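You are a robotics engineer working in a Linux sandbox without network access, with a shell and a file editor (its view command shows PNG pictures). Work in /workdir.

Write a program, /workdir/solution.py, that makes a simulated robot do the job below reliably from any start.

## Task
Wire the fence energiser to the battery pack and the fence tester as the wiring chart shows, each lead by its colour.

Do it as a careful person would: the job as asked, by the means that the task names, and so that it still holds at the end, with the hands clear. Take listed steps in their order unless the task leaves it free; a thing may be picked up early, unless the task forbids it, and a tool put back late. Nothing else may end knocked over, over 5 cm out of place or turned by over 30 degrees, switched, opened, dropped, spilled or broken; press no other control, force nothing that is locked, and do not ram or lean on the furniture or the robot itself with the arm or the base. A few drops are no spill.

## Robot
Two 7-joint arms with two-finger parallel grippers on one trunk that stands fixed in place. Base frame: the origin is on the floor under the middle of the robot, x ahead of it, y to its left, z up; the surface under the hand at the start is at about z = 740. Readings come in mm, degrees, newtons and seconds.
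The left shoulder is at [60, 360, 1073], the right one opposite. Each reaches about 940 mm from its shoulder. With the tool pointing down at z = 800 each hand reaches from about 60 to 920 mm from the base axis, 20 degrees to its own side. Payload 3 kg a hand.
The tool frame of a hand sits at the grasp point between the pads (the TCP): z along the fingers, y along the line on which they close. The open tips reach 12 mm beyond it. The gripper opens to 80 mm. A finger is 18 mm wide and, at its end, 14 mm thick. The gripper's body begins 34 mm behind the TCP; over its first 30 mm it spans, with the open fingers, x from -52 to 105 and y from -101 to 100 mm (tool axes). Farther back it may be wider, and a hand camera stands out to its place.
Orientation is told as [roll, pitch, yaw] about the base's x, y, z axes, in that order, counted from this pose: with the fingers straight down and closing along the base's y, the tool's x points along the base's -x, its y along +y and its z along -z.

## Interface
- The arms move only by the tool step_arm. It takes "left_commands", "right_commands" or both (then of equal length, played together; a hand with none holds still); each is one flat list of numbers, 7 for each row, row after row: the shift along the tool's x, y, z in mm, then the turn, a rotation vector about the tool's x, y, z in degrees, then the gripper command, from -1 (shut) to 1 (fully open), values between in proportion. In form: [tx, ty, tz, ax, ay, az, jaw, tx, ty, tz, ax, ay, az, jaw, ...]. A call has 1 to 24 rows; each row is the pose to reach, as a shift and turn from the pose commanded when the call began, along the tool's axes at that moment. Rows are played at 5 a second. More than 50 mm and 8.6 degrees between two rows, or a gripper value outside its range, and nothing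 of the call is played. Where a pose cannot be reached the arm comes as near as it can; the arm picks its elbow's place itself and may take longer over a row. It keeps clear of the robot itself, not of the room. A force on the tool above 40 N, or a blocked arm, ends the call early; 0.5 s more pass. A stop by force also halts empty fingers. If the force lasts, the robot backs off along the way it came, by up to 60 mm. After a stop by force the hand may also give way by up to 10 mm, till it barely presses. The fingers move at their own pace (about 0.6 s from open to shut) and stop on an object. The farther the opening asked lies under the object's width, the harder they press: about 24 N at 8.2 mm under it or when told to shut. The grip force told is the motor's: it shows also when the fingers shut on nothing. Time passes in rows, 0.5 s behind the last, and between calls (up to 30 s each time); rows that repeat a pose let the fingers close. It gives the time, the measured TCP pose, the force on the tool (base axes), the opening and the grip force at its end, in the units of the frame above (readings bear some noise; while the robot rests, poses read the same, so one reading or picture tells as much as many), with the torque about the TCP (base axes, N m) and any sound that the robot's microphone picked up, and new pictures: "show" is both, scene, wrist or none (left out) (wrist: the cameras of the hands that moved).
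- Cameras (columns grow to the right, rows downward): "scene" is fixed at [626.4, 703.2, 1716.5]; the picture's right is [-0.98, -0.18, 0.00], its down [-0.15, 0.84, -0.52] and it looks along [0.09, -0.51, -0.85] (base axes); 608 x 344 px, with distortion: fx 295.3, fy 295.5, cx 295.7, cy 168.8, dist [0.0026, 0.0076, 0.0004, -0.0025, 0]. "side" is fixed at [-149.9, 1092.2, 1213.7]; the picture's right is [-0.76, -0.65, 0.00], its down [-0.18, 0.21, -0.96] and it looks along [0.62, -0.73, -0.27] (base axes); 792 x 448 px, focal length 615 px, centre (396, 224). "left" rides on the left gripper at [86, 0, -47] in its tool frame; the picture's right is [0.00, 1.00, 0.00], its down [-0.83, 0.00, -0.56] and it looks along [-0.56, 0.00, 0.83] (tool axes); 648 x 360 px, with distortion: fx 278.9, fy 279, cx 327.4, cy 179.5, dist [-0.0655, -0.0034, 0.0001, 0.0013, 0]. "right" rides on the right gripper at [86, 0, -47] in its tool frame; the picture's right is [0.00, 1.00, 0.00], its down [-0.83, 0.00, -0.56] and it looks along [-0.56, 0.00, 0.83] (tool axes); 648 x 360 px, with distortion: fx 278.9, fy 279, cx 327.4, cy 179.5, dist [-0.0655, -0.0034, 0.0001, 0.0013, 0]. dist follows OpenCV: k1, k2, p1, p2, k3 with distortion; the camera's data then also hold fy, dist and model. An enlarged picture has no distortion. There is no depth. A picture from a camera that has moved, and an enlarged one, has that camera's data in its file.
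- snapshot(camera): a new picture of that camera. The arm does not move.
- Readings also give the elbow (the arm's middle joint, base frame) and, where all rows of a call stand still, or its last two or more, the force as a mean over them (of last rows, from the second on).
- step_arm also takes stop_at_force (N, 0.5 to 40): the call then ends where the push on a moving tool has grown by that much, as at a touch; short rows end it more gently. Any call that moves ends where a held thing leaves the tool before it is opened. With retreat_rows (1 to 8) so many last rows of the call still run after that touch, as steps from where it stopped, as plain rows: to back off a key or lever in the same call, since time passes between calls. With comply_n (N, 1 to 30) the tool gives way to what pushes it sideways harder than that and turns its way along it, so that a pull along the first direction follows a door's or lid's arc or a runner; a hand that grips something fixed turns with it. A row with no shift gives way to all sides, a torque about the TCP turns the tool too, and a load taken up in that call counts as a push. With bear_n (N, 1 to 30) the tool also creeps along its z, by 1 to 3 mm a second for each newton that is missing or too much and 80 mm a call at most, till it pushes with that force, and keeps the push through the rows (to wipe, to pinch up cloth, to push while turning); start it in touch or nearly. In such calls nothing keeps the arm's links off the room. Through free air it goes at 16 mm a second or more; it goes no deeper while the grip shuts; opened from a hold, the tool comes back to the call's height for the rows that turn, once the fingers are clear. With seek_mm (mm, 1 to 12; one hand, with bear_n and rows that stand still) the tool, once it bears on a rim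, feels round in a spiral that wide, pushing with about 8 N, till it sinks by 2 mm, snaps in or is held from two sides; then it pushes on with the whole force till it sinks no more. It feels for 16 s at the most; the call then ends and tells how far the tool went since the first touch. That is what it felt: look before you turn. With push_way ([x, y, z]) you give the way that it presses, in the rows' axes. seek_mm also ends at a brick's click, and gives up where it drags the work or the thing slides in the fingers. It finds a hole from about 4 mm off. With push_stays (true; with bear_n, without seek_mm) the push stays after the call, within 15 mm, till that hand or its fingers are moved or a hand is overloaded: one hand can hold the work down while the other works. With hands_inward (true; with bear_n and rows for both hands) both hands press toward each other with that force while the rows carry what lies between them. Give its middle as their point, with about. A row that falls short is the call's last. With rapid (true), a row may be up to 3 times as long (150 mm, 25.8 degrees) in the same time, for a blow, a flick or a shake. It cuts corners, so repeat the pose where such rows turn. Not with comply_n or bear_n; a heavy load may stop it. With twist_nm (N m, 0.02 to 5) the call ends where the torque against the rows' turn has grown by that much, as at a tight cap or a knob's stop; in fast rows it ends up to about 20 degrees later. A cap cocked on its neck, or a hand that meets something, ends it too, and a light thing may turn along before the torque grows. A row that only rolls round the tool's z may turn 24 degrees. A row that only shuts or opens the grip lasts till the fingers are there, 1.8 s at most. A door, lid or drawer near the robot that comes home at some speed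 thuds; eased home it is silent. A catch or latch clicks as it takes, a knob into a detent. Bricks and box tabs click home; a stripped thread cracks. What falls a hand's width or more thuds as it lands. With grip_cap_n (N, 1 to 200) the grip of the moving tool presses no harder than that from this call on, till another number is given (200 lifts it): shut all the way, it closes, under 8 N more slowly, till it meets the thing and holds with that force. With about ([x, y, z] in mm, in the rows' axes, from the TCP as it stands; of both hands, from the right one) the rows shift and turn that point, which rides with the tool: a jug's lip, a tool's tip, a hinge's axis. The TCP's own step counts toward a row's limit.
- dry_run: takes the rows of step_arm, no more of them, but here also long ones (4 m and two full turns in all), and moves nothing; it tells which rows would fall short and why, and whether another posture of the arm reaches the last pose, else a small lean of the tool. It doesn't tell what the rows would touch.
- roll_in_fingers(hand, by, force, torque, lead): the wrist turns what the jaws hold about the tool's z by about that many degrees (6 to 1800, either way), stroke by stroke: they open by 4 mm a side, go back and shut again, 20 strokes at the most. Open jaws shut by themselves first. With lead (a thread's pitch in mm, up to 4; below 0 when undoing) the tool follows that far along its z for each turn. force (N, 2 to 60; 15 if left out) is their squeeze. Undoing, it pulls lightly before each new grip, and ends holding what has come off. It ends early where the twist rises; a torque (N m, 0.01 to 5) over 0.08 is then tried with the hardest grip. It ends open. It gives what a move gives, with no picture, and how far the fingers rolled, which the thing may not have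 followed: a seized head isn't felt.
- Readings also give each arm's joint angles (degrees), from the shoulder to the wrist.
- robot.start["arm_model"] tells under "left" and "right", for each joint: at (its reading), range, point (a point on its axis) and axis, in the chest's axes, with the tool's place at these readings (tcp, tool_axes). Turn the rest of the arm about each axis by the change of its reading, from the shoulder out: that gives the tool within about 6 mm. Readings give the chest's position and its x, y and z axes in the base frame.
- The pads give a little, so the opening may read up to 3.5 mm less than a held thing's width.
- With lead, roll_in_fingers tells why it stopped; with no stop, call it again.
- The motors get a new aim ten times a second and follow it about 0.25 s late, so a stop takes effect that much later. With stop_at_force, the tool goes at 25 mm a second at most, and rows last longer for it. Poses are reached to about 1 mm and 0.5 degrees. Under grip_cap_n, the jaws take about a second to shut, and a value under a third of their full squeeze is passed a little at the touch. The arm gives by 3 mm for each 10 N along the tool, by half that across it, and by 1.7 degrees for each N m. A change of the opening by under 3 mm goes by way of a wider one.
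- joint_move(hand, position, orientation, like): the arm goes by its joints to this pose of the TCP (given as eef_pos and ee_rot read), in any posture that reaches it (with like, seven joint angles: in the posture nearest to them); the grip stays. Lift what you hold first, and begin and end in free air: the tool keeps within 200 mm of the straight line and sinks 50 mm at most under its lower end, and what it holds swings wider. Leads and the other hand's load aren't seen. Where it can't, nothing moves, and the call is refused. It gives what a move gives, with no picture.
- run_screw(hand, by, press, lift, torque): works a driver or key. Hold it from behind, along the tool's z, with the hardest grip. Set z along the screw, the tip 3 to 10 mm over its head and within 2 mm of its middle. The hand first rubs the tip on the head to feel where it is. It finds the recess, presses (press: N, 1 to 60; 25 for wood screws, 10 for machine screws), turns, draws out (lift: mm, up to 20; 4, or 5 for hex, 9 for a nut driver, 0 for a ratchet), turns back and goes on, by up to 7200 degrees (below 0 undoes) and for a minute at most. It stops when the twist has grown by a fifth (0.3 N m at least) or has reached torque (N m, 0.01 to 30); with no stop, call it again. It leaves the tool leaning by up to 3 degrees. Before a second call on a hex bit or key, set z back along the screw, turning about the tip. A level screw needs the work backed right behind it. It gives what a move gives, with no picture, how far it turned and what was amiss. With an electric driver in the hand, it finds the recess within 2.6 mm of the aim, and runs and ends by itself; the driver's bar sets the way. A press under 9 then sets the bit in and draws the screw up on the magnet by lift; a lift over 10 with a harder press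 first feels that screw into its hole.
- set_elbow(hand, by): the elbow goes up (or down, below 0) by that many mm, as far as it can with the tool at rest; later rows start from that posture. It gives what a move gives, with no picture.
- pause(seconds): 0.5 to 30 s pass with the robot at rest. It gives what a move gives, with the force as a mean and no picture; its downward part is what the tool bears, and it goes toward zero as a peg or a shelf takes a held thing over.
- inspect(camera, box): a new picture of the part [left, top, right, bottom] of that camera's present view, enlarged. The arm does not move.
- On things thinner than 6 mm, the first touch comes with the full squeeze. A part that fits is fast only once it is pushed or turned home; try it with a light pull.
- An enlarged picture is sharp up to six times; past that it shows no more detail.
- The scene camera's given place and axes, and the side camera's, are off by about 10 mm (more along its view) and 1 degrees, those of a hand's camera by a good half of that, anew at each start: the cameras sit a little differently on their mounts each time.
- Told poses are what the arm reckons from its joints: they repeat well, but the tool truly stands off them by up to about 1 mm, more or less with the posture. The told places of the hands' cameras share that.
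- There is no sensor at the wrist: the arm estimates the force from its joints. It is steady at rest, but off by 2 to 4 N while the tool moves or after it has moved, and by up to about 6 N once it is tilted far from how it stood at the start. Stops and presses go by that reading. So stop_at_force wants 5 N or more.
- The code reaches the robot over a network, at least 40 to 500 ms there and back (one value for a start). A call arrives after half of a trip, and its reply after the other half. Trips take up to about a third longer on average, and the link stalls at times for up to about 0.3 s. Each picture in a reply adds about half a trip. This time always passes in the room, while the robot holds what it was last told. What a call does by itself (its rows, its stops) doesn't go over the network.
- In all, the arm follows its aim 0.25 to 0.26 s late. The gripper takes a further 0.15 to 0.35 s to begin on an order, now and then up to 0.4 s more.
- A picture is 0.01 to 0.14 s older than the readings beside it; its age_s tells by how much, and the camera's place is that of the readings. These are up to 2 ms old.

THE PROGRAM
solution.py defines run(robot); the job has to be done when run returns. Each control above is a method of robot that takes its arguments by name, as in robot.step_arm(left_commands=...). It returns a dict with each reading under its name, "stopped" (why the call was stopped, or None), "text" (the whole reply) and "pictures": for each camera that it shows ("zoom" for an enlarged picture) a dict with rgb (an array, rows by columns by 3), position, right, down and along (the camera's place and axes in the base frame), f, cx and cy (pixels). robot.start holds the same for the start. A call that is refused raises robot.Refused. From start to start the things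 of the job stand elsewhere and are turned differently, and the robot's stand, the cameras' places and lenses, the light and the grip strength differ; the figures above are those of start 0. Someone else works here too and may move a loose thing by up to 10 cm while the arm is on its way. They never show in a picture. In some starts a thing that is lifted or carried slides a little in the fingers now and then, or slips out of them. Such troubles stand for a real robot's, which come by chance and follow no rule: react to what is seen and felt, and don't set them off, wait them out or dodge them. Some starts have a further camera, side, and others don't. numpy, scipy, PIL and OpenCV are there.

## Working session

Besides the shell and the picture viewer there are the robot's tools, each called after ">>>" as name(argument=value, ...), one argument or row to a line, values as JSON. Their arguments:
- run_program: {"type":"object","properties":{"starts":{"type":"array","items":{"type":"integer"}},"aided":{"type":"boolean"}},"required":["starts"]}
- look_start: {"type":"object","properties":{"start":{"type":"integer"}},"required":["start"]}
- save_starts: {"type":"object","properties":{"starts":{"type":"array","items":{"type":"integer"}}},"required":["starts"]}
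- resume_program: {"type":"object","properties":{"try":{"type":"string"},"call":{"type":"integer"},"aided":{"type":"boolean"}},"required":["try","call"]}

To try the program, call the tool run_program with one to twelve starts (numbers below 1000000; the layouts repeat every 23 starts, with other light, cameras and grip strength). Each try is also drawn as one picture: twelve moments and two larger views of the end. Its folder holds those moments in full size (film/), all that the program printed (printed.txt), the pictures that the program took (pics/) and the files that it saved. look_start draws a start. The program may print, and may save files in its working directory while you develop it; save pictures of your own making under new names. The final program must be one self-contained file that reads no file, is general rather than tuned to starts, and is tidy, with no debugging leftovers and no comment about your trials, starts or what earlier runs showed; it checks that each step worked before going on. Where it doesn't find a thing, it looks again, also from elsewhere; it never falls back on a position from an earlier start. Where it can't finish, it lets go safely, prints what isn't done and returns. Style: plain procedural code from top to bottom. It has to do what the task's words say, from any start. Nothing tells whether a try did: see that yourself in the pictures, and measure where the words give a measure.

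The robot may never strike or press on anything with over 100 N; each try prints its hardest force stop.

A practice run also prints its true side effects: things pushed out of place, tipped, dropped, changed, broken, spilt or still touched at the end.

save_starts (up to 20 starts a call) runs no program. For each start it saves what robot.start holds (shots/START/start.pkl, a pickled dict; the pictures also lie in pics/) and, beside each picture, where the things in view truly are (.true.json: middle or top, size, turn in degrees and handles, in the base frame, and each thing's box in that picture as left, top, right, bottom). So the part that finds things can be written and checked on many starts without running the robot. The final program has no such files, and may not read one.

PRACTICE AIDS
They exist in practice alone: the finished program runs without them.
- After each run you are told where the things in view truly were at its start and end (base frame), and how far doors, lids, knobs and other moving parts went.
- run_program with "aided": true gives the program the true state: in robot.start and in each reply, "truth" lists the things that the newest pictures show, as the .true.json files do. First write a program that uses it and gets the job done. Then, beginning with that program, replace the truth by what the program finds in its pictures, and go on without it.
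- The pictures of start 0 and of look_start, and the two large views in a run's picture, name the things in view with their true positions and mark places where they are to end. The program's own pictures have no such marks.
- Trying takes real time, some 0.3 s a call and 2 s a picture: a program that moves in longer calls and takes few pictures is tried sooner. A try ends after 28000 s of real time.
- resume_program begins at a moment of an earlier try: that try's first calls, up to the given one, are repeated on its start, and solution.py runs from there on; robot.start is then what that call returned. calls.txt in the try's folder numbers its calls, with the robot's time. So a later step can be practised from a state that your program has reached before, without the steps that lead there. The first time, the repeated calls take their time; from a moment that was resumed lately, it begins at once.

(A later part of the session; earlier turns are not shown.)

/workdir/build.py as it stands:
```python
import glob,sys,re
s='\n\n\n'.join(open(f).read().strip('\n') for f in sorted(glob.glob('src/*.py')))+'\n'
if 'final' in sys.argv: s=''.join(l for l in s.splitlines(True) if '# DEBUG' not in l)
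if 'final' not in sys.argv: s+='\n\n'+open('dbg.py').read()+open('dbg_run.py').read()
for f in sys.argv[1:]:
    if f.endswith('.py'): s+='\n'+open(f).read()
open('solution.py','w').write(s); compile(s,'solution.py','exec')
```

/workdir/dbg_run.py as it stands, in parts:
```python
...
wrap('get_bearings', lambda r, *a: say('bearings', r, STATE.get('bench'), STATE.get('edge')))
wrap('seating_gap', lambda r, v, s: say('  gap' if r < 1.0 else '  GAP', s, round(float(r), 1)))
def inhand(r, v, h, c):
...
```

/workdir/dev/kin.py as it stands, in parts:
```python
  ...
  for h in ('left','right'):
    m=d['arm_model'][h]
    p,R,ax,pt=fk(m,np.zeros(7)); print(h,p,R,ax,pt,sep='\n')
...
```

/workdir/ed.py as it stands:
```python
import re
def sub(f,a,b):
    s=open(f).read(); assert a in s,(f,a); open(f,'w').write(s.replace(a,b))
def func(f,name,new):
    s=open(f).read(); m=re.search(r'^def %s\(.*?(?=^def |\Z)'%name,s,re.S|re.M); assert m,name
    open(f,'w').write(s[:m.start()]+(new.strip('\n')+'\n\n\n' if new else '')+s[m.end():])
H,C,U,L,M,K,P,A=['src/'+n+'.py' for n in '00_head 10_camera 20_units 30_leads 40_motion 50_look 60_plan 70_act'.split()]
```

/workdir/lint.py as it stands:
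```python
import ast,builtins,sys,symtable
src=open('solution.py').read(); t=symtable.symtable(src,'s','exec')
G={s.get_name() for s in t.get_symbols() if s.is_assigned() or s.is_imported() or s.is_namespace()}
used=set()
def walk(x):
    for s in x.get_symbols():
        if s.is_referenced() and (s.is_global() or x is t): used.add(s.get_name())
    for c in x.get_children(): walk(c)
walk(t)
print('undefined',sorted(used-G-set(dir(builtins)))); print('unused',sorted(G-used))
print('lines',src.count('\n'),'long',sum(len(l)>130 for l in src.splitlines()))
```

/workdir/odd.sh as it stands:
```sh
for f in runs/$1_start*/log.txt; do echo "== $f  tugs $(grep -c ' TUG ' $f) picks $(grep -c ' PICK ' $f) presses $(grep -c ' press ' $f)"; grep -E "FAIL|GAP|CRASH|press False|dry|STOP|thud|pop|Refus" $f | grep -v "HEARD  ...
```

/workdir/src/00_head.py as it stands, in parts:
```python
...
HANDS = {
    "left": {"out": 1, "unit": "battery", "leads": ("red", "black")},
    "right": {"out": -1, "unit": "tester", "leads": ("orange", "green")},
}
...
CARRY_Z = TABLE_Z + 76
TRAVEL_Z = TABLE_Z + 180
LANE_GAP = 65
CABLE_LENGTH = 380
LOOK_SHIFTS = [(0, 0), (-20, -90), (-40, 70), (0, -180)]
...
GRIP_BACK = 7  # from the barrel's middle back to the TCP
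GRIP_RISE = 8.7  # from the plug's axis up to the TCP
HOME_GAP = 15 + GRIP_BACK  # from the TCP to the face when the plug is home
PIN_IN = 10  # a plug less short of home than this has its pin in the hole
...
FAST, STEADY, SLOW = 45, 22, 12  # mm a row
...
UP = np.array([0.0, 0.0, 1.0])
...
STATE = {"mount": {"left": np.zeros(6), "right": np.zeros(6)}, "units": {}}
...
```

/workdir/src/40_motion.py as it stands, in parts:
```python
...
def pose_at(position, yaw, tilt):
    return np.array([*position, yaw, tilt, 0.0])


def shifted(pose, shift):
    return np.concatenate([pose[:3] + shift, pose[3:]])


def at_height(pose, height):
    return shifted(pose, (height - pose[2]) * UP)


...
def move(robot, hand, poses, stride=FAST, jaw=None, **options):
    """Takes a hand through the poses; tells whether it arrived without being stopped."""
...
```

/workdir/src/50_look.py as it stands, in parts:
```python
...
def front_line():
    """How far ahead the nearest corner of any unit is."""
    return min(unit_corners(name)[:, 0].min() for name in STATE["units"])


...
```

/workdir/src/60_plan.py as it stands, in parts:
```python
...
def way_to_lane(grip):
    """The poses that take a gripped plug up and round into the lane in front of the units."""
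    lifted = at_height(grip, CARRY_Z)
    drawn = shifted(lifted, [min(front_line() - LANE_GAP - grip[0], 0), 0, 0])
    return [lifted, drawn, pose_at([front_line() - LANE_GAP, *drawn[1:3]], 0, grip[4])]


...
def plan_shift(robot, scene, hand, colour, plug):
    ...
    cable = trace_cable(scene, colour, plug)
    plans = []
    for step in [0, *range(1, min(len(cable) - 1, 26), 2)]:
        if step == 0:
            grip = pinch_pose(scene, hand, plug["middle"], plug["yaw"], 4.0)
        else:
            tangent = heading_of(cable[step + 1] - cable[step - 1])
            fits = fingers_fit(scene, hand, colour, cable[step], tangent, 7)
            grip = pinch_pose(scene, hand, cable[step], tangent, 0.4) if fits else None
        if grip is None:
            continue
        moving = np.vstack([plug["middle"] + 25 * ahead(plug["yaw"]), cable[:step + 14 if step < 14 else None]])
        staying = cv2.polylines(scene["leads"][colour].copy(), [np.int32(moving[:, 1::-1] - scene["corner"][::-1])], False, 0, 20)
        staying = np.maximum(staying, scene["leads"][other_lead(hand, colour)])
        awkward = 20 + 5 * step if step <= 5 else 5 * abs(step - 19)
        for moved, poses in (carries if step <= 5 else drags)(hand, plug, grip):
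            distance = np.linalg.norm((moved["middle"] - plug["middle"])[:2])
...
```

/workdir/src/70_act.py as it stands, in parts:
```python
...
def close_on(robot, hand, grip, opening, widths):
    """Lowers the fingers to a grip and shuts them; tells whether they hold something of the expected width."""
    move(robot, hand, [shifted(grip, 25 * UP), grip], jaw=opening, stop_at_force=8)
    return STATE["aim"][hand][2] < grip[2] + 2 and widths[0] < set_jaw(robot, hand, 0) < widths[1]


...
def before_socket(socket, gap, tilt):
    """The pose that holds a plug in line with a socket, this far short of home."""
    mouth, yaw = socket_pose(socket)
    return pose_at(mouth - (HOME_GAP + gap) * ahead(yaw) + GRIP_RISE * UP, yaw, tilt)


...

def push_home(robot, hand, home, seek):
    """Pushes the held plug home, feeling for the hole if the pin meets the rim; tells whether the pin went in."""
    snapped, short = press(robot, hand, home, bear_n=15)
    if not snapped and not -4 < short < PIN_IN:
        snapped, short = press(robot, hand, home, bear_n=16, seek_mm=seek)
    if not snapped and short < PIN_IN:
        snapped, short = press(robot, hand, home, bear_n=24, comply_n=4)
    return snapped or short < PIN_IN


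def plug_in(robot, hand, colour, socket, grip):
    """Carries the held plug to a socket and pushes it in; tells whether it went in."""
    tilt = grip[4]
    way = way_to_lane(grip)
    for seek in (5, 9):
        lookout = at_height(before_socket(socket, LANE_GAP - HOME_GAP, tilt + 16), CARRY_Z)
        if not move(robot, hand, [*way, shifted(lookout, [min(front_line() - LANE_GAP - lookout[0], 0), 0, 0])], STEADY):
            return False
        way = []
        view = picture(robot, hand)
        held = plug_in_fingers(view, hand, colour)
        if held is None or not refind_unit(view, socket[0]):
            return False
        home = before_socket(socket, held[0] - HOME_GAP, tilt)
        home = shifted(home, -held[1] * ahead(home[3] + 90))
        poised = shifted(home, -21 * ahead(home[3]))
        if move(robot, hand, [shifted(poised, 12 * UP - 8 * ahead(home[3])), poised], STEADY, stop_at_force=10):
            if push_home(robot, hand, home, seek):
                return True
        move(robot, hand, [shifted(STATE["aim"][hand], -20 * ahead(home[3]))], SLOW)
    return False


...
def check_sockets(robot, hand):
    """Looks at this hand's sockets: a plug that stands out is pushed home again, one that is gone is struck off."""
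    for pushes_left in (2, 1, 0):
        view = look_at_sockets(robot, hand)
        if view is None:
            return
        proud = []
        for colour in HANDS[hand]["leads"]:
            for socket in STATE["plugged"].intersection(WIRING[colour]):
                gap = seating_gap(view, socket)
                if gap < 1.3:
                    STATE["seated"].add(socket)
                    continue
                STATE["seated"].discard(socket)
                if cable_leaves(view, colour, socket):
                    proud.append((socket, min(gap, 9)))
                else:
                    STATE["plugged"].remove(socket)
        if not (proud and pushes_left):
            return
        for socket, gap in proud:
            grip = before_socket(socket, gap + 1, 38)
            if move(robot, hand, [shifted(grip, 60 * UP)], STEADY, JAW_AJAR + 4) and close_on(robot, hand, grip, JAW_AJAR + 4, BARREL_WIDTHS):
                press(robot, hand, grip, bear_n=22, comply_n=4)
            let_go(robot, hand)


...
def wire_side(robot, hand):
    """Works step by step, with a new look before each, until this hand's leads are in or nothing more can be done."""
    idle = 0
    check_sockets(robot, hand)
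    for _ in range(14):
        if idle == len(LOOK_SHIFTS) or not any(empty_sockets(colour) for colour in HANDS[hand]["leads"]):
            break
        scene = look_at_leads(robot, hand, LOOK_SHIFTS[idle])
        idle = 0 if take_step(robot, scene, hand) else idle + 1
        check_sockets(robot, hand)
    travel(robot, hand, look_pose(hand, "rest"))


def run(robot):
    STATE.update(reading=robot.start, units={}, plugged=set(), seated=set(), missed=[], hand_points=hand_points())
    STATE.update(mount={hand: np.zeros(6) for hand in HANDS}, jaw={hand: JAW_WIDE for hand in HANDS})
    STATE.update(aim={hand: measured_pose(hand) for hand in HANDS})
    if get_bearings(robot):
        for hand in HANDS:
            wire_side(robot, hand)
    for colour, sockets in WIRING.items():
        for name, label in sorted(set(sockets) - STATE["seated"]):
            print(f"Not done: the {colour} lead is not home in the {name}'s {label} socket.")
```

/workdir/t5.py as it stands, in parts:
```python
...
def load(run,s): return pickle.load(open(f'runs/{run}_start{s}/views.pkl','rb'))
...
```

```bash
cd /workdir && ls runs/011_start4 | head -30 | tr '\n' ' '; python - <<'E'
import pickle,glob
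s=pickle.load(open(sorted(glob.glob('shots/*/start.pkl'))[0],'rb'))
for h in ('left','right'):
    m=s['arm_model'][h]
    print(h,[j['range'] for j in m['joints']] if 'joints' in m else m)
from ed import *
sub(H,"GRIP_RISE = 8.7","GRIP_RISE = 9.4")
sub(H,"LANE_GAP = 65\n","LANE_GAP = 65  # plugs are carried this far in front of the units\nLANE_TILT = 30\n")
sub(P,"*drawn[1:3]], 0, grip[4])]","*drawn[1:3]], 0, LANE_TILT)]")
sub(P,"tangent, 0.4) if fits","tangent, 0.7) if fits")
sub(A,"[shifted(grip, 25 * UP), grip], jaw=opening","[shifted(grip, height * UP) for height in (25, 3, 2, 1.4, 0.9, 0.4, 0)], jaw=opening")
sub(A,"""        lookout = at_height(before_socket(socket, LANE_GAP - HOME_GAP, tilt + 16), CARRY_Z)
        if not move(robot, hand, [*way, shifted(lookout, [min(front_line() - LANE_GAP - lookout[0], 0), 0, 0])], STEADY):
            return False
        way = []
""","""        lookout = at_height(before_socket(socket, LANE_GAP - HOME_GAP, LANE_TILT), CARRY_Z)
        lookout[0] = min(lookout[0], front_line() - LANE_GAP)
        if not move(robot, hand, [*way, lookout], STEADY):
            return False
        way = []
        move(robot, hand, [pose_at(lookout[:3], lookout[3], LANE_TILT + 21)], STEADY)
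""")
sub(A,"""def push_home(robot, hand, home, seek):""","""def push_home(robot, hand, socket, home, seek):""")
sub(A,"""    return snapped or short < PIN_IN
""","""    if snapped:
        STATE["seated"].add(socket)
    return snapped or short < PIN_IN
""")
sub(A,"push_home(robot, hand, home, seek):","push_home(robot, hand, socket, home, seek):")
sub(A,"if gap < 1.3:","""if gap < (3.0 if socket in STATE["seated"] else 1.3):""")
sub(A,"""        for hand in HANDS:
            wire_side""","""        for hand in [*HANDS] * 2:
            wire_side""")
sub(A,"""    idle = 0
    check""","""    idle, STATE["missed"] = 0, []
    check""")
s=open('dbg_run.py').read()
s=s.replace("'  gap' if r < 1.0","'  gap' if r < 1.6")
open('dbg_run.py','w').write(s)
E
python build.py; python lint.py; sed -i 's/press False|//' odd.sh
```

```text
calls.txt film film.png log.txt map_01.jpg map_02.jpg map_03.jpg map_04.jpg map_05.jpg map_06.jpg map_07.jpg map_08.jpg map_09.jpg map_10.jpg map_11.jpg map_12.jpg map_13.jpg map_14.jpg map_15.jpg map_16.jpg map_17.jpg pics printed.txt solution.py views.pkl left {'at': [2.67, -1.29, 4.94, 112.36, 0.13, 68.93, 7.53], 'range': [[-164.0, 164.0], [-99.0, 99.0], [-164.0, 164.0], [6.0, 174.0], [-164.0, 164.0], [-33.0, 179.0], [-209.0, 119.0]], 'point': [[60.0, 360.0, 0.0], [60.0, 360.0, 0.0], [52.9, 360.3, 315.9], [134.7, 349.4, 317.8], [519.2, 298.1, 256.6], [519.2, 298.1, 256.6], [606.5, 286.5, 149.6]], 'axis': [[0.0, 0.0, -1.0], [0.0466, 0.9989, 0.0], [0.0224, -0.001, -0.9997], [0.1325, 0.9912, 0.0019], [-0.9249, 0.1229, 0.3597], [0.1317, 0.9913, -0.0002], [0.0001, 0.0001, 1.0]], 'slides': [False, False, False, False, False, False, False], 'tcp': [606.4, 286.5, 49.6], 'tool_axes': [[-1.0, 0.0006, 0.0001], [0.0006, 1.0, -0.0001], [-0.0001, -0.0001, -1.0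]]}
right {'at': [17.96, 15.14, 6.01, 89.31, -1.64, 75.6, 24.19], 'range': [[-164.0, 164.0], [-99.0, 99.0], [-164.0, 164.0], [6.0, 174.0], [-164.0, 164.0], [-33.0, 179.0], [-209.0, 119.0]], 'point': [[60.0, -360.0, 0.0], [60.0, -360.0, 0.0], [138.5, -334.6, 305.0], [211.2, -301.9, 283.6], [570.2, -143.4, 268.3], [570.2, -143.4, 268.3], [650.6, -107.4, 161.3]], 'axis': [[0.0, 0.0, 1.0], [-0.3083, 0.9513, 0.0], [0.2484, 0.0805, 0.9653], [-0.4028, 0.9149, 0.0274], [0.8839, 0.3966, -0.248], [-0.4095, 0.9123, -0.0004], [0.0008, -0.0001, -1.0]], 'slides': [False, False, False, False, False, False, False], 'tcp': [650.6, -107.4, 61.3], 'tool_axes': [[-1.0, 0.0004, -0.0008], [0.0004, 1.0, -0.0001], [0.0008, -0.0001, -1.0]]}
undefined []
unused ['time']
lines 1111 long 17
```

>>> run_program(
  starts=[117,121,122,123,124,125,126,127,128,129,130,131],
  aided=true,
)

```text
start 117: the program ran to its end; ended at 730 s after 302 calls; force stops 0; side effects: none; picture: runs/012_start117/film.png
truly, at the start (base frame, mm): red lead middle [728.0, 383.0, 743.0]; red plug middle [832.0, 448.0, 746.0], turned -71.0 degrees; red plug middle [853.0, 383.0, 746.0], turned -71.0 degrees; black lead middle [763.0, 523.0, 743.0]; black plug middle [866.0, 591.0, 746.0], turned -73.0 degrees; black plug middle [886.0, 526.0, 746.0], turned -73.0 degrees; green lead middle [588.0, -226.0, 743.0]; green plug middle [708.0, -196.0, 746.0], turned -92.0 degrees; green plug middle [705.0, -264.0, 747.0], turned -92.0 degrees; orange lead middle [693.0, -284.0, 743.0]; orange plug middle [787.0, -205.0, 746.0], turned -66.0 degrees; orange plug middle [815.0, -267.0, 746.0], turned -66.0 degrees; fence tester middle [781.0, -86.0, 795.0], turned -88.0 degrees; battery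 pack middle [791.0, 287.0, 811.0], turned -87.0 degrees; fence energiser middle [795.0, 100.0, 800.0], turned -90.0 degrees
truly, at the end (base frame, mm): red lead middle [617.0, 243.0, 759.0]; red plug middle [730.0, 310.0, 780.0], turned -87.0 degrees; red plug middle [733.0, 175.0, 780.0], turned -90.0 degrees; black lead middle [616.0, 191.0, 760.0]; black plug middle [731.0, 259.0, 780.0], turned -88.0 degrees; black plug middle [732.0, 126.0, 780.0], turned -90.0 degrees; green lead middle [622.0, -21.0, 760.0]; green plug middle [732.0, 74.0, 780.0], turned -90.0 degrees; green plug middle [733.0, -107.0, 780.0], turned -90.0 degrees; orange lead middle [616.0, -10.0, 762.0]; orange plug middle [732.0, 25.0, 780.0], turned -90.0 degrees; orange plug middle [733.0, -55.0, 780.0], turned -89.0 degrees; label middle [788.0, 695.0, 815.0], turned -90.0 degrees; battery pack middle [794.0, 287.0, 811.0], turned -88.0 degrees; fence tester middle [796.0, -81.0, 795.0], turned -90.0 degrees; follower middle [755.0, -500.0, 760.0], turned -90.0 degrees

start 121: the program ran to its end; ended at 666 s after 288 calls; force stops 0; side effects: none; picture: runs/012_start121/film.png
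truly, at the start (base frame, mm): red lead middle [786.0, 408.0, 743.0]; red plug middle [892.0, 472.0, 746.0], turned -75.0 degrees; red plug middle [909.0, 406.0, 746.0], turned -75.0 degrees; black lead middle [656.0, 459.0, 743.0]; black plug middle [775.0, 493.0, 746.0], turned -90.0 degrees; black plug middle [775.0, 425.0, 747.0], turned -90.0 degrees; green lead middle [785.0, -210.0, 743.0]; green plug middle [908.0, -201.0, 746.0], turned -102.0 degrees; green plug middle [894.0, -267.0, 746.0], turned -102.0 degrees; orange lead middle [625.0, -345.0, 743.0]; orange plug middle [737.0, -293.0, 746.0], turned -81.0 degrees; orange plug middle [748.0, -360.0, 746.0], turned -81.0 degrees; fence tester middle [795.0, -80.0, 795.0], turned -90.0 degrees; fence energiser middle [795.0, 100.0, 800.0], turned -90.0 degrees; battery pack middle [780.0, 281.0, 811.0], turned -91.0 degrees
truly, at the end (base frame, mm): red lead middle [612.0, 235.0, 759.0]; red plug middle [721.0, 306.0, 780.0], turned -90.0 degrees; red plug middle [733.0, 175.0, 780.0], turned -90.0 degrees; black lead middle [612.0, 185.0, 764.0]; black plug middle [733.0, 126.0, 780.0], turned -90.0 degrees; black plug middle [721.0, 255.0, 780.0], turned -91.0 degrees; green lead middle [622.0, -14.0, 759.0]; green plug middle [733.0, 74.0, 780.0], turned -90.0 degrees; green plug middle [733.0, -105.0, 780.0], turned -90.0 degrees; orange lead middle [616.0, -11.0, 760.0]; orange plug middle [733.0, 25.0, 780.0], turned -90.0 degrees; orange plug middle [733.0, -54.0, 780.0], turned -90.0 degrees; label middle [788.0, 695.0, 815.0], turned -90.0 degrees; battery pack middle [784.0, 280.0, 811.0], turned -90.0 degrees; fence tester middle [796.0, -80.0, 795.0], turned -90.0 degrees; follower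 middle [755.0, -500.0, 760.0], turned -90.0 degrees

start 122: the program ran to its end; ended at 739 s after 323 calls; force stops 0; side effects: none; picture: runs/012_start122/film.png
truly, at the start (base frame, mm): red lead middle [596.0, 438.0, 743.0]; red plug middle [719.0, 452.0, 746.0], turned -99.0 degrees; red plug middle [708.0, 385.0, 746.0], turned -99.0 degrees; black lead middle [700.0, 462.0, 744.0]; black plug middle [821.0, 484.0, 746.0], turned -94.0 degrees; black plug middle [816.0, 416.0, 746.0], turned -94.0 degrees; green lead middle [657.0, -191.0, 743.0]; green plug middle [779.0, -175.0, 746.0], turned -99.0 degrees; green plug middle [769.0, -243.0, 746.0], turned -99.0 degrees; orange lead middle [811.0, -350.0, 743.0]; orange plug middle [916.0, -284.0, 746.0], turned -74.0 degrees; orange plug middle [934.0, -349.0, 746.0], turned -74.0 degrees; fence tester middle [776.0, -86.0, 795.0], turned -94.0 degrees; battery pack middle [790.0, 284.0, 811.0], turned -89.0 degrees; fence energiser middle [795.0, 100.0, 800.0], turned -90.0 degrees
truly, at the end (base frame, mm): red lead middle [622.0, 257.0, 758.0]; red plug middle [733.0, 310.0, 780.0], turned -90.0 degrees; red plug middle [733.0, 175.0, 780.0], turned -90.0 degrees; black lead middle [626.0, 204.0, 774.0]; black plug middle [733.0, 126.0, 780.0], turned -90.0 degrees; black plug middle [733.0, 258.0, 780.0], turned 90.0 degrees; green lead middle [623.0, -10.0, 759.0]; green plug middle [733.0, 74.0, 780.0], turned -90.0 degrees; green plug middle [732.0, -111.0, 780.0], turned -91.0 degrees; orange lead middle [617.0, -16.0, 759.0]; orange plug middle [733.0, 25.0, 780.0], turned -90.0 degrees; orange plug middle [733.0, -59.0, 780.0], turned -91.0 degrees;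 label middle [788.0, 695.0, 815.0], turned -90.0 degrees; fence tester middle [795.0, -86.0, 795.0], turned -91.0 degrees; battery pack middle [796.0, 284.0, 811.0], turned -90.0 degrees; follower middle [755.0, -500.0, 760.0], turned -90.0 degrees

start 123: the program ran to its end; ended at 952 s after 403 calls; force stops 0; side effects: none; picture: runs/012_start123/film.png
truly, at the start (base frame, mm): red lead middle [633.0, 397.0, 743.0]; red plug middle [746.0, 448.0, 746.0], turned -82.0 degrees; red plug middle [755.0, 380.0, 746.0], turned -82.0 degrees; black lead middle [795.0, 498.0, 743.0]; black plug middle [894.0, 561.0, 746.0], turned -65.0 degrees; black plug middle [923.0, 500.0, 746.0], turned -65.0 degrees; green lead middle [757.0, -172.0, 746.0]; green plug middle [887.0, -175.0, 746.0], turned -126.0 degrees; green plug middle [847.0, -230.0, 746.0], turned -126.0 degrees; orange lead middle [602.0, -261.0, 743.0]; orange plug middle [711.0, -204.0, 746.0], turned -78.0 degrees; orange plug middle [725.0, -270.0, 746.0], turned -78.0 degrees; battery pack middle [776.0, 288.0, 811.0], turned -88.0 degrees; fence tester middle [789.0, -79.0, 795.0], turned -90.0 degrees; fence energiser middle [789.0, 104.0, 800.0], turned -88.0 degrees
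truly, at the end (base frame, mm): red lead middle [610.0, 237.0, 758.0]; red plug middle [715.0, 315.0, 780.0], turned -89.0 degrees; red plug middle [733.0, 180.0, 780.0], turned -90.0 degrees; black lead middle [612.0, 230.0, 753.0]; black plug middle [698.0, 358.0, 747.0], turned -46.0 degrees; black plug middle [733.0, 131.0, 780.0], turned -90.0 degrees; green lead middle [578.0, 18.0, 700.0]; green plug middle [733.0, 79.0, 780.0], turned 91.0 degrees; green plug middle [553.0, 5.0, 528.0], turned -162.0 degrees; orange lead middle [622.0, 14.0, 758.0]; orange plug middle [733.0, 30.0, 780.0], turned -90.0 degrees; orange plug middle [732.0, -51.0, 780.0], turned -91.0 degrees; battery pack middle [778.0, 289.0, 811.0], turned -90.0 degrees; label middle [788.0, 695.0, 815.0], turned -90.0 degrees; fence tester middle [794.0, -79.0, 795.0], turned -92.0 degrees; follower middle [755.0, -500.0, 760.0], turned -90.0 degrees
Not done: the black lead is not home in the battery's MINUS socket.
Not done: the green lead is not home in the tester's EARTH socket.

start 124: the program ran to its end; ended at 1327 s after 619 calls; force stops 0; side effects: none; picture: runs/012_start124/film.png
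truly, at the start (base frame, mm): red lead middle [636.0, 401.0, 744.0]; red plug middle [751.0, 448.0, 747.0], turned -81.0 degrees; red plug middle [757.0, 381.0, 746.0], turned -84.0 degrees; black lead middle [745.0, 450.0, 743.0]; black plug middle [856.0, 503.0, 746.0], turned -80.0 degrees; black plug middle [868.0, 436.0, 746.0], turned -81.0 degrees; green lead middle [784.0, -225.0, 743.0]; green plug middle [892.0, -163.0, 746.0], turned -76.0 degrees; green plug middle [908.0, -229.0, 746.0], turned -76.0 degrees; orange lead middle [715.0, -388.0, 743.0]; orange plug middle [791.0, -290.0, 746.0], turned -54.0 degrees; orange plug middle [831.0, -345.0, 746.0], turned -54.0 degrees; battery pack middle [795.0, 280.0, 811.0], turned -90.0 degrees; fence energiser middle [795.0, 100.0, 800.0], turned -90.0 degrees; fence tester middle [795.0, -80.0, 795.0], turned -90.0 degrees
truly, at the end (base frame, mm): red lead middle [618.0, 240.0, 759.0]; red plug middle [733.0, 305.0, 780.0], turned -90.0 degrees; red plug middle [733.0, 175.0, 780.0], turned -90.0 degrees; black lead middle [618.0, 189.0, 760.0]; black plug middle [733.0, 254.0, 780.0], turned -90.0 degrees; black plug middle [733.0, 126.0, 780.0], turned -90.0 degrees; green lead middle [623.0, -14.0, 760.0]; green plug middle [733.0, 74.0, 780.0], turned -90.0 degrees; green plug middle [733.0, -106.0, 780.0], turned -90.0 degrees; orange lead middle [524.0, -222.0, 577.0]; orange plug middle [535.0, -212.0, 364.0], turned 41.0 degrees; orange plug middle [596.0, -232.0, 750.0], turned -159.0 degrees; label middle [788.0, 695.0, 815.0], turned -90.0 degrees; fence tester middle [796.0, -80.0, 795.0], turned -90.0 degrees; battery pack middle [796.0, 279.0, 811.0], turned -90.0 degrees; follower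 middle [755.0, -500.0, 760.0], turned -90.0 degrees
Not done: the orange lead is not home in the energiser's FENCE socket.
Not done: the orange lead is not home in the tester's FENCE socket.

start 125: the program ran to its end; ended at 749 s after 302 calls; force stops 0; side effects: none; picture: runs/012_start125/film.png
truly, at the start (base frame, mm): red lead middle [756.0, 447.0, 746.0]; red plug middle [885.0, 458.0, 746.0], turned -116.0 degrees; red plug middle [855.0, 397.0, 746.0], turned -116.0 degrees; black lead middle [586.0, 420.0, 742.0]; black plug middle [694.0, 481.0, 746.0], turned -77.0 degrees; black plug middle [710.0, 415.0, 746.0], turned -77.0 degrees; green lead middle [632.0, -215.0, 743.0]; green plug middle [748.0, -171.0, 746.0], turned -85.0 degrees; green plug middle [754.0, -238.0, 746.0], turned -85.0 degrees; orange lead middle [772.0, -356.0, 743.0]; orange plug middle [846.0, -257.0, 746.0], turned -53.0 degrees; orange plug middle [887.0, -311.0, 746.0], turned -53.0 degrees; fence tester middle [795.0, -80.0, 795.0], turned -90.0 degrees; battery pack middle [791.0, 281.0, 811.0], turned -89.0 degrees
truly, at the end (base frame, mm): red lead middle [618.0, 220.0, 763.0]; red plug middle [728.0, 304.0, 780.0], turned -88.0 degrees; red plug middle [733.0, 175.0, 780.0], turned -90.0 degrees; black lead middle [621.0, 185.0, 773.0]; black plug middle [733.0, 126.0, 780.0], turned -90.0 degrees; black plug middle [730.0, 252.0, 780.0], turned 92.0 degrees; green lead middle [622.0, -9.0, 759.0]; green plug middle [733.0, 74.0, 780.0], turned -90.0 degrees; green plug middle [732.0, -106.0, 780.0], turned -90.0 degrees; orange lead middle [616.0, -13.0, 759.0]; orange plug middle [733.0, 25.0, 780.0], turned -90.0 degrees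; orange plug middle [733.0, -54.0, 779.0], turned -90.0 degrees; label middle [788.0, 695.0, 815.0], turned -90.0 degrees; battery pack middle [792.0, 281.0, 811.0], turned -88.0 degrees; fence tester middle [796.0, -80.0, 795.0], turned -90.0 degrees; follower middle [755.0, -500.0, 760.0], turned -90.0 degrees

start 126: the program ran to its end; ended at 565 s after 250 calls; force stops 0; side effects: none; picture: runs/012_start126/film.png
truly, at the start (base frame, mm): red lead middle [777.0, 394.0, 743.0]; red plug middle [882.0, 461.0, 746.0], turned -73.0 degrees; red plug middle [901.0, 395.0, 746.0], turned -73.0 degrees; black lead middle [596.0, 561.0, 743.0]; black plug middle [718.0, 541.0, 746.0], turned -115.0 degrees; black plug middle [689.0, 480.0, 746.0], turned -115.0 degrees; green lead middle [631.0, -213.0, 743.0]; green plug middle [751.0, -181.0, 746.0], turned -91.0 degrees; green plug middle [750.0, -249.0, 746.0], turned -91.0 degrees; orange lead middle [728.0, -322.0, 743.0]; orange plug middle [839.0, -269.0, 746.0], turned -80.0 degrees; orange plug middle [851.0, -336.0, 746.0], turned -80.0 degrees; fence tester middle [795.0, -80.0, 795.0], turned -90.0 degrees; battery pack middle [795.0, 280.0, 811.0], turned -90.0 degrees; fence energiser middle [795.0, 100.0, 800.0], turned -90.0 degrees
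truly, at the end (base frame, mm): red lead middle [618.0, 239.0, 759.0]; red plug middle [733.0, 306.0, 780.0], turned -90.0 degrees; red plug middle [733.0, 175.0, 780.0], turned -90.0 degrees; black lead middle [618.0, 189.0, 760.0]; black plug middle [733.0, 254.0, 780.0], turned -90.0 degrees; black plug middle [733.0, 126.0, 780.0], turned -90.0 degrees; green lead middle [622.0, -17.0, 759.0]; green plug middle [731.0, 74.0, 780.0], turned -90.0 degrees; green plug middle [733.0, -106.0, 780.0], turned -90.0 degrees; orange lead middle [616.0, -14.0, 760.0]; orange plug middle [732.0, 25.0, 780.0], turned -90.0 degrees; orange plug middle [733.0, -54.0, 780.0], turned -90.0 degrees; label middle [788.0, 695.0, 815.0], turned -90.0 degrees; fence tester middle [796.0, -80.0, 795.0], turned -90.0 degrees; battery pack middle [796.0, 280.0, 811.0], turned -90.0 degrees; follower middle [755.0, -500.0, 760.0], turned -90.0 degrees

start 127: the program ran to its end; ended at 585 s after 266 calls; force stops 0; side effects: none; picture: runs/012_start127/film.png
truly, at the start (base frame, mm): red lead middle [636.0, 406.0, 743.0]; red plug middle [756.0, 435.0, 746.0], turned -93.0 degrees; red plug middle [754.0, 366.0, 746.0], turned -91.0 degrees; black lead middle [711.0, 414.0, 744.0]; black plug middle [812.0, 472.0, 746.0], turned -79.0 degrees; black plug middle [844.0, 402.0, 746.0], turned -81.0 degrees; green lead middle [596.0, -223.0, 743.0]; green plug middle [680.0, -132.0, 746.0], turned -59.0 degrees; green plug middle [715.0, -190.0, 746.0], turned -59.0 degrees; orange lead middle [773.0, -226.0, 743.0]; orange plug middle [900.0, -207.0, 746.0], turned -108.0 degrees; orange plug middle [879.0, -271.0, 746.0], turned -108.0 degrees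; fence tester middle [777.0, -85.0, 795.0], turned -95.0 degrees; battery pack middle [795.0, 280.0, 811.0], turned -90.0 degrees
truly, at the end (base frame, mm): red lead middle [618.0, 237.0, 760.0]; red plug middle [733.0, 306.0, 780.0], turned -90.0 degrees; red plug middle [733.0, 174.0, 780.0], turned -90.0 degrees; black lead middle [618.0, 185.0, 759.0]; black plug middle [733.0, 254.0, 780.0], turned -90.0 degrees; black plug middle [733.0, 125.0, 780.0], turned -90.0 degrees; green lead middle [621.0, -14.0, 759.0]; green plug middle [733.0, 73.0, 780.0], turned -90.0 degrees; green plug middle [730.0, -108.0, 780.0], turned -93.0 degrees; orange lead middle [617.0, -26.0, 760.0]; orange plug middle [733.0, 25.0, 780.0], turned -90.0 degrees; orange plug middle [732.0, -56.0, 780.0], turned -92.0 degrees; label middle [788.0, 695.0, 815.0], turned -90.0 degrees; fence tester middle [794.0, -84.0, 795.0], turned -92.0 degrees; battery pack middle [796.0, 280.0, 811.0], turned -90.0 degrees; follower middle [755.0, -500.0, 760.0], turned -90.0 degrees

start 128: the program ran to its end; ended at 644 s after 284 calls; force stops 0; side effects: none; picture: runs/012_start128/film.png
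truly, at the start (base frame, mm): red lead middle [725.0, 410.0, 743.0]; red plug middle [846.0, 439.0, 746.0], turned -92.0 degrees; red plug middle [843.0, 371.0, 746.0], turned -92.0 degrees; black lead middle [713.0, 557.0, 743.0]; black plug middle [835.0, 580.0, 746.0], turned -95.0 degrees; black plug middle [829.0, 512.0, 746.0], turned -95.0 degrees; green lead middle [603.0, -232.0, 743.0]; green plug middle [719.0, -189.0, 747.0], turned -86.0 degrees; green plug middle [724.0, -257.0, 746.0], turned -86.0 degrees; orange lead middle [718.0, -190.0, 743.0]; orange plug middle [841.0, -178.0, 746.0], turned -101.0 degrees; orange plug middle [828.0, -245.0, 746.0], turned -101.0 degrees; fence tester middle [775.0, -84.0, 795.0], turned -90.0 degrees; battery pack middle [795.0, 280.0, 811.0], turned -90.0 degrees; fence energiser middle [795.0, 100.0, 800.0], turned -90.0 degrees
truly, at the end (base frame, mm): red lead middle [618.0, 238.0, 759.0]; red plug middle [733.0, 306.0, 780.0], turned -90.0 degrees; red plug middle [733.0, 175.0, 780.0], turned -90.0 degrees; black lead middle [618.0, 191.0, 760.0]; black plug middle [733.0, 254.0, 780.0], turned -90.0 degrees; black plug middle [733.0, 125.0, 780.0], turned -90.0 degrees; green lead middle [622.0, -12.0, 759.0]; green plug middle [733.0, 73.0, 780.0], turned -90.0 degrees; green plug middle [733.0, -106.0, 780.0], turned -91.0 degrees; orange lead middle [616.0, -13.0, 760.0]; orange plug middle [733.0, 25.0, 780.0], turned -90.0 degrees; orange plug middle [733.0, -54.0, 780.0], turned -89.0 degrees; label middle [788.0, 695.0, 815.0], turned -90.0 degrees; battery pack middle [796.0, 280.0, 811.0], turned -90.0 degrees; fence tester middle [796.0, -80.0, 795.0], turned -90.0 degrees; follower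 middle [755.0, -500.0, 760.0], turned -90.0 degrees

start 129: the program ran to its end; ended at 1068 s after 484 calls; force stops 2, the hardest at 40 N; side effects: none; picture: runs/012_start129/film.png
truly, at the start (base frame, mm): red lead middle [755.0, 564.0, 743.0]; red plug middle [878.0, 566.0, 746.0], turned -105.0 degrees; red plug middle [861.0, 500.0, 746.0], turned -105.0 degrees; black lead middle [677.0, 627.0, 744.0]; black plug middle [801.0, 637.0, 746.0], turned -101.0 degrees; black plug middle [787.0, 571.0, 746.0], turned -102.0 degrees; green lead middle [570.0, -98.0, 741.0]; green plug middle [690.0, -67.0, 746.0], turned -91.0 degrees; green plug middle [688.0, -134.0, 746.0], turned -91.0 degrees; orange lead middle [751.0, -149.0, 743.0]; orange plug middle [874.0, -110.0, 746.0], turned -114.0 degrees; orange plug middle [847.0, -172.0, 746.0], turned -114.0 degrees; fence tester middle [795.0, 20.0, 795.0], turned -90.0 degrees; battery pack middle [761.0, 383.0, 811.0], turned -88.0 degrees; fence energiser middle [784.0, 201.0, 800.0], turned -91.0 degrees
truly, at the end (base frame, mm): red lead middle [622.0, 331.0, 764.0]; red plug middle [733.0, 279.0, 780.0], turned -91.0 degrees; red plug middle [715.0, 411.0, 780.0], turned -89.0 degrees; black lead middle [624.0, 323.0, 763.0]; black plug middle [714.0, 360.0, 780.0], turned 87.0 degrees; black plug middle [732.0, 230.0, 780.0], turned -91.0 degrees; green lead middle [622.0, 87.0, 759.0]; green plug middle [732.0, 178.0, 780.0], turned -90.0 degrees; green plug middle [733.0, -6.0, 780.0], turned -90.0 degrees; orange lead middle [624.0, 55.0, 761.0]; orange plug middle [732.0, 129.0, 780.0], turned -91.0 degrees; orange plug middle [733.0, 47.0, 780.0],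 turned -90.0 degrees; battery pack middle [778.0, 385.0, 811.0], turned -90.0 degrees; label middle [788.0, 795.0, 815.0], turned -90.0 degrees; fence tester middle [796.0, 20.0, 795.0], turned -90.0 degrees; follower middle [755.0, -400.0, 760.0], turned -90.0 degrees

start 130: the program ran to its end; ended at 1585 s after 655 calls; force stops 1, the hardest at 40 N; side effects: none; picture: runs/012_start130/film.png
truly, at the start (base frame, mm): red lead middle [773.0, 478.0, 743.0]; red plug middle [885.0, 530.0, 746.0], turned -81.0 degrees; red plug middle [895.0, 463.0, 746.0], turned -81.0 degrees; black lead middle [624.0, 656.0, 743.0]; black plug middle [747.0, 644.0, 746.0], turned -112.0 degrees; black plug middle [722.0, 581.0, 746.0], turned -112.0 degrees; green lead middle [583.0, -163.0, 742.0]; green plug middle [669.0, -74.0, 746.0], turned -60.0 degrees; green plug middle [703.0, -133.0, 746.0], turned -60.0 degrees; orange lead middle [759.0, -186.0, 743.0]; orange plug middle [884.0, -208.0, 746.0], turned -123.0 degrees; orange plug middle [847.0, -265.0, 746.0], turned -123.0 degrees; battery pack middle [795.0, 330.0, 811.0], turned -90.0 degrees; fence energiser middle [795.0, 150.0, 800.0], turned -90.0 degrees
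truly, at the end (base frame, mm): red lead middle [618.0, 287.0, 759.0]; red plug middle [733.0, 356.0, 780.0], turned -90.0 degrees; red plug middle [733.0, 225.0, 780.0], turned -90.0 degrees; black lead middle [618.0, 240.0, 760.0]; black plug middle [733.0, 304.0, 780.0], turned -91.0 degrees; black plug middle [733.0, 176.0, 780.0], turned -90.0 degrees; green lead middle [620.0, 35.0, 759.0]; green plug middle [732.0, 124.0, 780.0], turned -90.0 degrees; green plug middle [731.0, -56.0, 780.0], turned -90.0 degrees; orange lead middle [593.0, -188.0, 743.0]; orange plug middle [704.0, -195.0, 747.0], turned -122.0 degrees; orange plug middle [701.0, -164.0, 747.0], turned -73.0 degrees; label middle [788.0, 745.0, 815.0], turned -90.0 degrees; fence tester middle [795.0, -30.0, 795.0], turned -90.0 degrees; battery pack middle [796.0, 330.0, 811.0], turned -90.0 degrees; follower middle [755.0, -450.0, 760.0], turned -90.0 degrees
Not done: the orange lead is not home in the energiser's FENCE socket.
Not done: the orange lead is not home in the tester's FENCE socket.

start 131: the program ran to its end; ended at 664 s after 305 calls; force stops 0; side effects: none; picture: runs/012_start131/film.png
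truly, at the start (base frame, mm): red lead middle [783.0, 471.0, 743.0]; red plug middle [908.0, 458.0, 746.0], turned -116.0 degrees; red plug middle [878.0, 397.0, 746.0], turned -116.0 degrees; black lead middle [638.0, 526.0, 743.0]; black plug middle [740.0, 596.0, 746.0], turned -71.0 degrees; black plug middle [761.0, 531.0, 746.0], turned -71.0 degrees; green lead middle [788.0, -252.0, 743.0]; green plug middle [879.0, -178.0, 746.0], turned -63.0 degrees; green plug middle [910.0, -238.0, 746.0], turned -63.0 degrees; orange lead middle [694.0, -257.0, 743.0]; orange plug middle [817.0, -247.0, 746.0], turned -101.0 degrees; orange plug middle [804.0, -314.0, 746.0], turned -101.0 degrees; fence tester middle [795.0, -80.0, 795.0], turned -90.0 degrees; battery pack middle [795.0, 280.0, 811.0], turned -90.0 degrees; fence energiser middle [795.0, 100.0, 800.0], turned -90.0 degrees; follower middle [755.0, -500.0, 760.0], turned -90.0 degrees
truly, at the end (base frame, mm): red lead middle [618.0, 233.0, 759.0]; red plug middle [733.0, 306.0, 780.0], turned -90.0 degrees; red plug middle [733.0, 175.0, 780.0], turned -90.0 degrees; black lead middle [618.0, 190.0, 760.0]; black plug middle [733.0, 254.0, 780.0], turned -90.0 degrees; black plug middle [733.0, 126.0, 780.0], turned -90.0 degrees; green lead middle [661.0, -51.0, 750.0]; green plug middle [732.0, 74.0, 780.0], turned -90.0 degrees; green plug middle [776.0, -200.0, 747.0], turned -137.0 degrees; orange lead middle [617.0, -8.0, 759.0]; orange plug middle [733.0, 25.0, 780.0], turned -90.0 degrees; orange plug middle [733.0, -53.0, 780.0], turned -90.0 degrees; label middle [788.0, 695.0, 815.0], turned -90.0 degrees; battery pack middle [796.0, 280.0, 811.0], turned -90.0 degrees; fence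 tester middle [796.0, -80.0, 795.0], turned -90.0 degrees; follower middle [755.0, -500.0, 760.0], turned -90.0 degrees
Not done: the green lead is not home in the tester's EARTH socket.
```

```bash
cd /workdir; bash odd.sh 012
```

```text
== runs/012_start117/log.txt  tugs 5 picks 9 presses 15
 236.7   GAP ('energiser', 'MINUS') 1.7
 360.3   GAP ('energiser', 'EARTH') 6.6
== runs/012_start121/log.txt  tugs 5 picks 8 presses 16
== runs/012_start122/log.txt  tugs 7 picks 8 presses 16
== runs/012_start123/log.txt  tugs 8 picks 6 presses 12
      #160 r [686.2, -197.4, 764.9] [0.1, -0.1, -162.0] F [-1.3, 0.3, -0.3] w 29.9 q [-31, 63, 53, 98, -63, 53, -149] STOP stopped in row 3 (right hand): the force on the tool changed by as much as was asked; t
 393.1   TUGFAIL
 596.0   TUGFAIL
Not done: the black lead is not home in the battery's MINUS socket.
Not done: the green lead is not home in the tester's EARTH socket.
== runs/012_start124/log.txt  tugs 8 picks 20 presses 12
 503.3 PLUGFAIL ('energiser', 'FENCE')
 588.7 PLUGFAIL ('energiser', 'FENCE')
 637.9 PLUGFAIL ('energiser', 'FENCE')
 715.7 PLUGFAIL ('energiser', 'FENCE')
 761.3 PLUGFAIL ('energiser', 'FENCE')
 838.8 PLUGFAIL ('energiser', 'FENCE')
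 881.9 PLUGFAIL ('energiser', 'FENCE')
 943.0 PLUGFAIL ('energiser', 'FENCE')
 987.5 PLUGFAIL ('energiser', 'FENCE')
1065.5 PLUGFAIL ('energiser', 'FENCE')
1113.3 PLUGFAIL ('energiser', 'FENCE')
1160.2 PLUGFAIL ('energiser', 'FENCE')
1206.8 PLUGFAIL ('energiser', 'FENCE')
1252.5 PLUGFAIL ('energiser', 'FENCE')
Not done: the orange lead is not home in the energiser's FENCE socket.
Not done: the orange lead is not home in the tester's FENCE socket.
== runs/012_start125/log.txt  tugs 6 picks 8 presses 14
 626.3   GAP ('tester', 'EARTH') 1.7
== runs/012_start126/log.txt  tugs 3 picks 8 presses 14
 412.1   GAP ('energiser', 'EARTH') 1.6
 559.0   GAP ('energiser', 'EARTH') 1.6
== runs/012_start127/log.txt  tugs 4 picks 8 presses 16
== runs/012_start128/log.txt  tugs 5 picks 8 presses 16
== runs/012_start129/log.txt  tugs 15 picks 8 presses 16
      #68 l [654.7, 508.4, 769.0] [0.0, 0.0, 169.0] F [0.1, 0.8, 2.8] w 26.8 q [-51, 48, 38, 108, -46, 39, -176] STOP stopped in row 2 (left hand): the force on the tool changed by as much as was asked; the com
 158.3   TUGFAIL
      #89 l [674.1, 513.6, 764.1] [0.2, 0.0, 159.1] F [-0.4, -1.3, 0.9] w 27.6 q [-43, 47, 30, 104, -36, 38, -192] STOP stopped in row 3 (left hand): the force on the tool changed by as much as was asked; the c
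 200.1   TUGFAIL
== runs/012_start130/log.txt  tugs 14 picks 19 presses 10
 360.6   GAP ('energiser', 'EARTH') 1.8
 405.4   GAP ('tester', 'EARTH') 1.7
 405.4   GAP ('energiser', 'EARTH') 2.0
 449.9   GAP ('energiser', 'EARTH') 1.7
 482.7 PLUGFAIL ('energiser', 'FENCE')
 502.2   GAP ('energiser', 'EARTH') 1.8
 534.9 PLUGFAIL ('energiser', 'FENCE')
 553.4   GAP ('energiser', 'EARTH') 2.0
 591.3   GAP ('energiser', 'EARTH') 1.8
 623.0 PLUGFAIL ('energiser', 'FENCE')
 640.0   GAP ('energiser', 'EARTH') 1.8
 671.6 PLUGFAIL ('energiser', 'FENCE')
 690.3   GAP ('energiser', 'EARTH') 1.7
 728.4   GAP ('tester', 'EARTH') 1.7
 728.4   GAP ('energiser', 'EARTH') 1.8
 759.9 PLUGFAIL ('energiser', 'FENCE')
 776.6   GAP ('energiser', 'EARTH') 1.8
 808.7 PLUGFAIL ('energiser', 'FENCE')
 827.1   GAP ('energiser', 'EARTH') 2.0
 865.7   GAP ('energiser', 'EARTH') 2.0
 898.4 PLUGFAIL ('energiser', 'FENCE')
 917.1   GAP ('tester', 'EARTH') 1.7
 917.1   GAP ('energiser', 'EARTH') 2.0
 948.7 PLUGFAIL ('energiser', 'FENCE')
 965.9   GAP ('tester', 'EARTH') 1.7
 965.9   GAP ('energiser', 'EARTH') 1.8
 985.8   GAP ('energiser', 'EARTH') 1.7
1017.8 PLUGFAIL ('energiser', 'FENCE')
1067.3 PLUGFAIL ('energiser', 'FENCE')
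1086.0   GAP ('tester', 'EARTH') 1.7
1086.0   GAP ('energiser', 'EARTH') 1.7
1124.6   GAP ('tester', 'EARTH') 1.7
1124.6   GAP ('energiser', 'EARTH') 1.7
1155.9 PLUGFAIL ('energiser', 'FENCE')
1172.7   GAP ('energiser', 'EARTH') 1.7
1205.0 PLUGFAIL ('energiser', 'FENCE')
1224.0   GAP ('energiser', 'EARTH') 1.7
1263.6   GAP ('tester', 'EARTH') 1.7
1263.6   GAP ('energiser', 'EARTH') 1.7
1301.5   GAP ('energiser', 'EARTH') 1.7
1336.3 PLUGFAIL ('energiser', 'FENCE')
      #554 r [647.9, -197.0, 767.9] [-0.3, 35.0, -151.2] F [0.2, -3.8, -0.3] w 11.8 q [-40, 59, 47, 113, -122, 15, -109] STOP stopped in row 2 (right hand): the force on the tool passed its limit at 40 N (the r
1356.4   GAP ('tester', 'EARTH') 1.7
1356.4   GAP ('energiser', 'EARTH') 2.0
1395.5   GAP ('energiser', 'EARTH') 1.8
1425.0   TUGFAIL
1428.0   GAP ('energiser', 'EARTH') 1.8
1467.3   GAP ('energiser', 'EARTH') 1.7
1498.2   TUGFAIL
1503.8   GAP ('tester', 'EARTH') 1.7
1503.8   GAP ('energiser', 'EARTH') 2.0
1548.1   GAP ('tester', 'EARTH') 1.7
1548.1   GAP ('energiser', 'EARTH') 1.8
      #650 r [697.3, -165.7, 765.0] [0.2, 0.0, -169.1] F [-1.0, -0.8, 0.0] w 30.0 q [-26, 64, 51, 93, -61, 54, -142] STOP stopped in row 4 (right hand): the force on the tool changed by as much as was asked; th
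1574.5   TUGFAIL
1578.1   GAP ('energiser', 'EARTH') 1.8
Not done: the orange lead is not home in the energiser's FENCE socket.
Not done: the orange lead is not home in the tester's FENCE socket.
== runs/012_start131/log.txt  tugs 4 picks 7 presses 13
 533.5   GAP ('energiser', 'EARTH') 1.8
Not done: the green lead is not home in the tester's EARTH socket.
```

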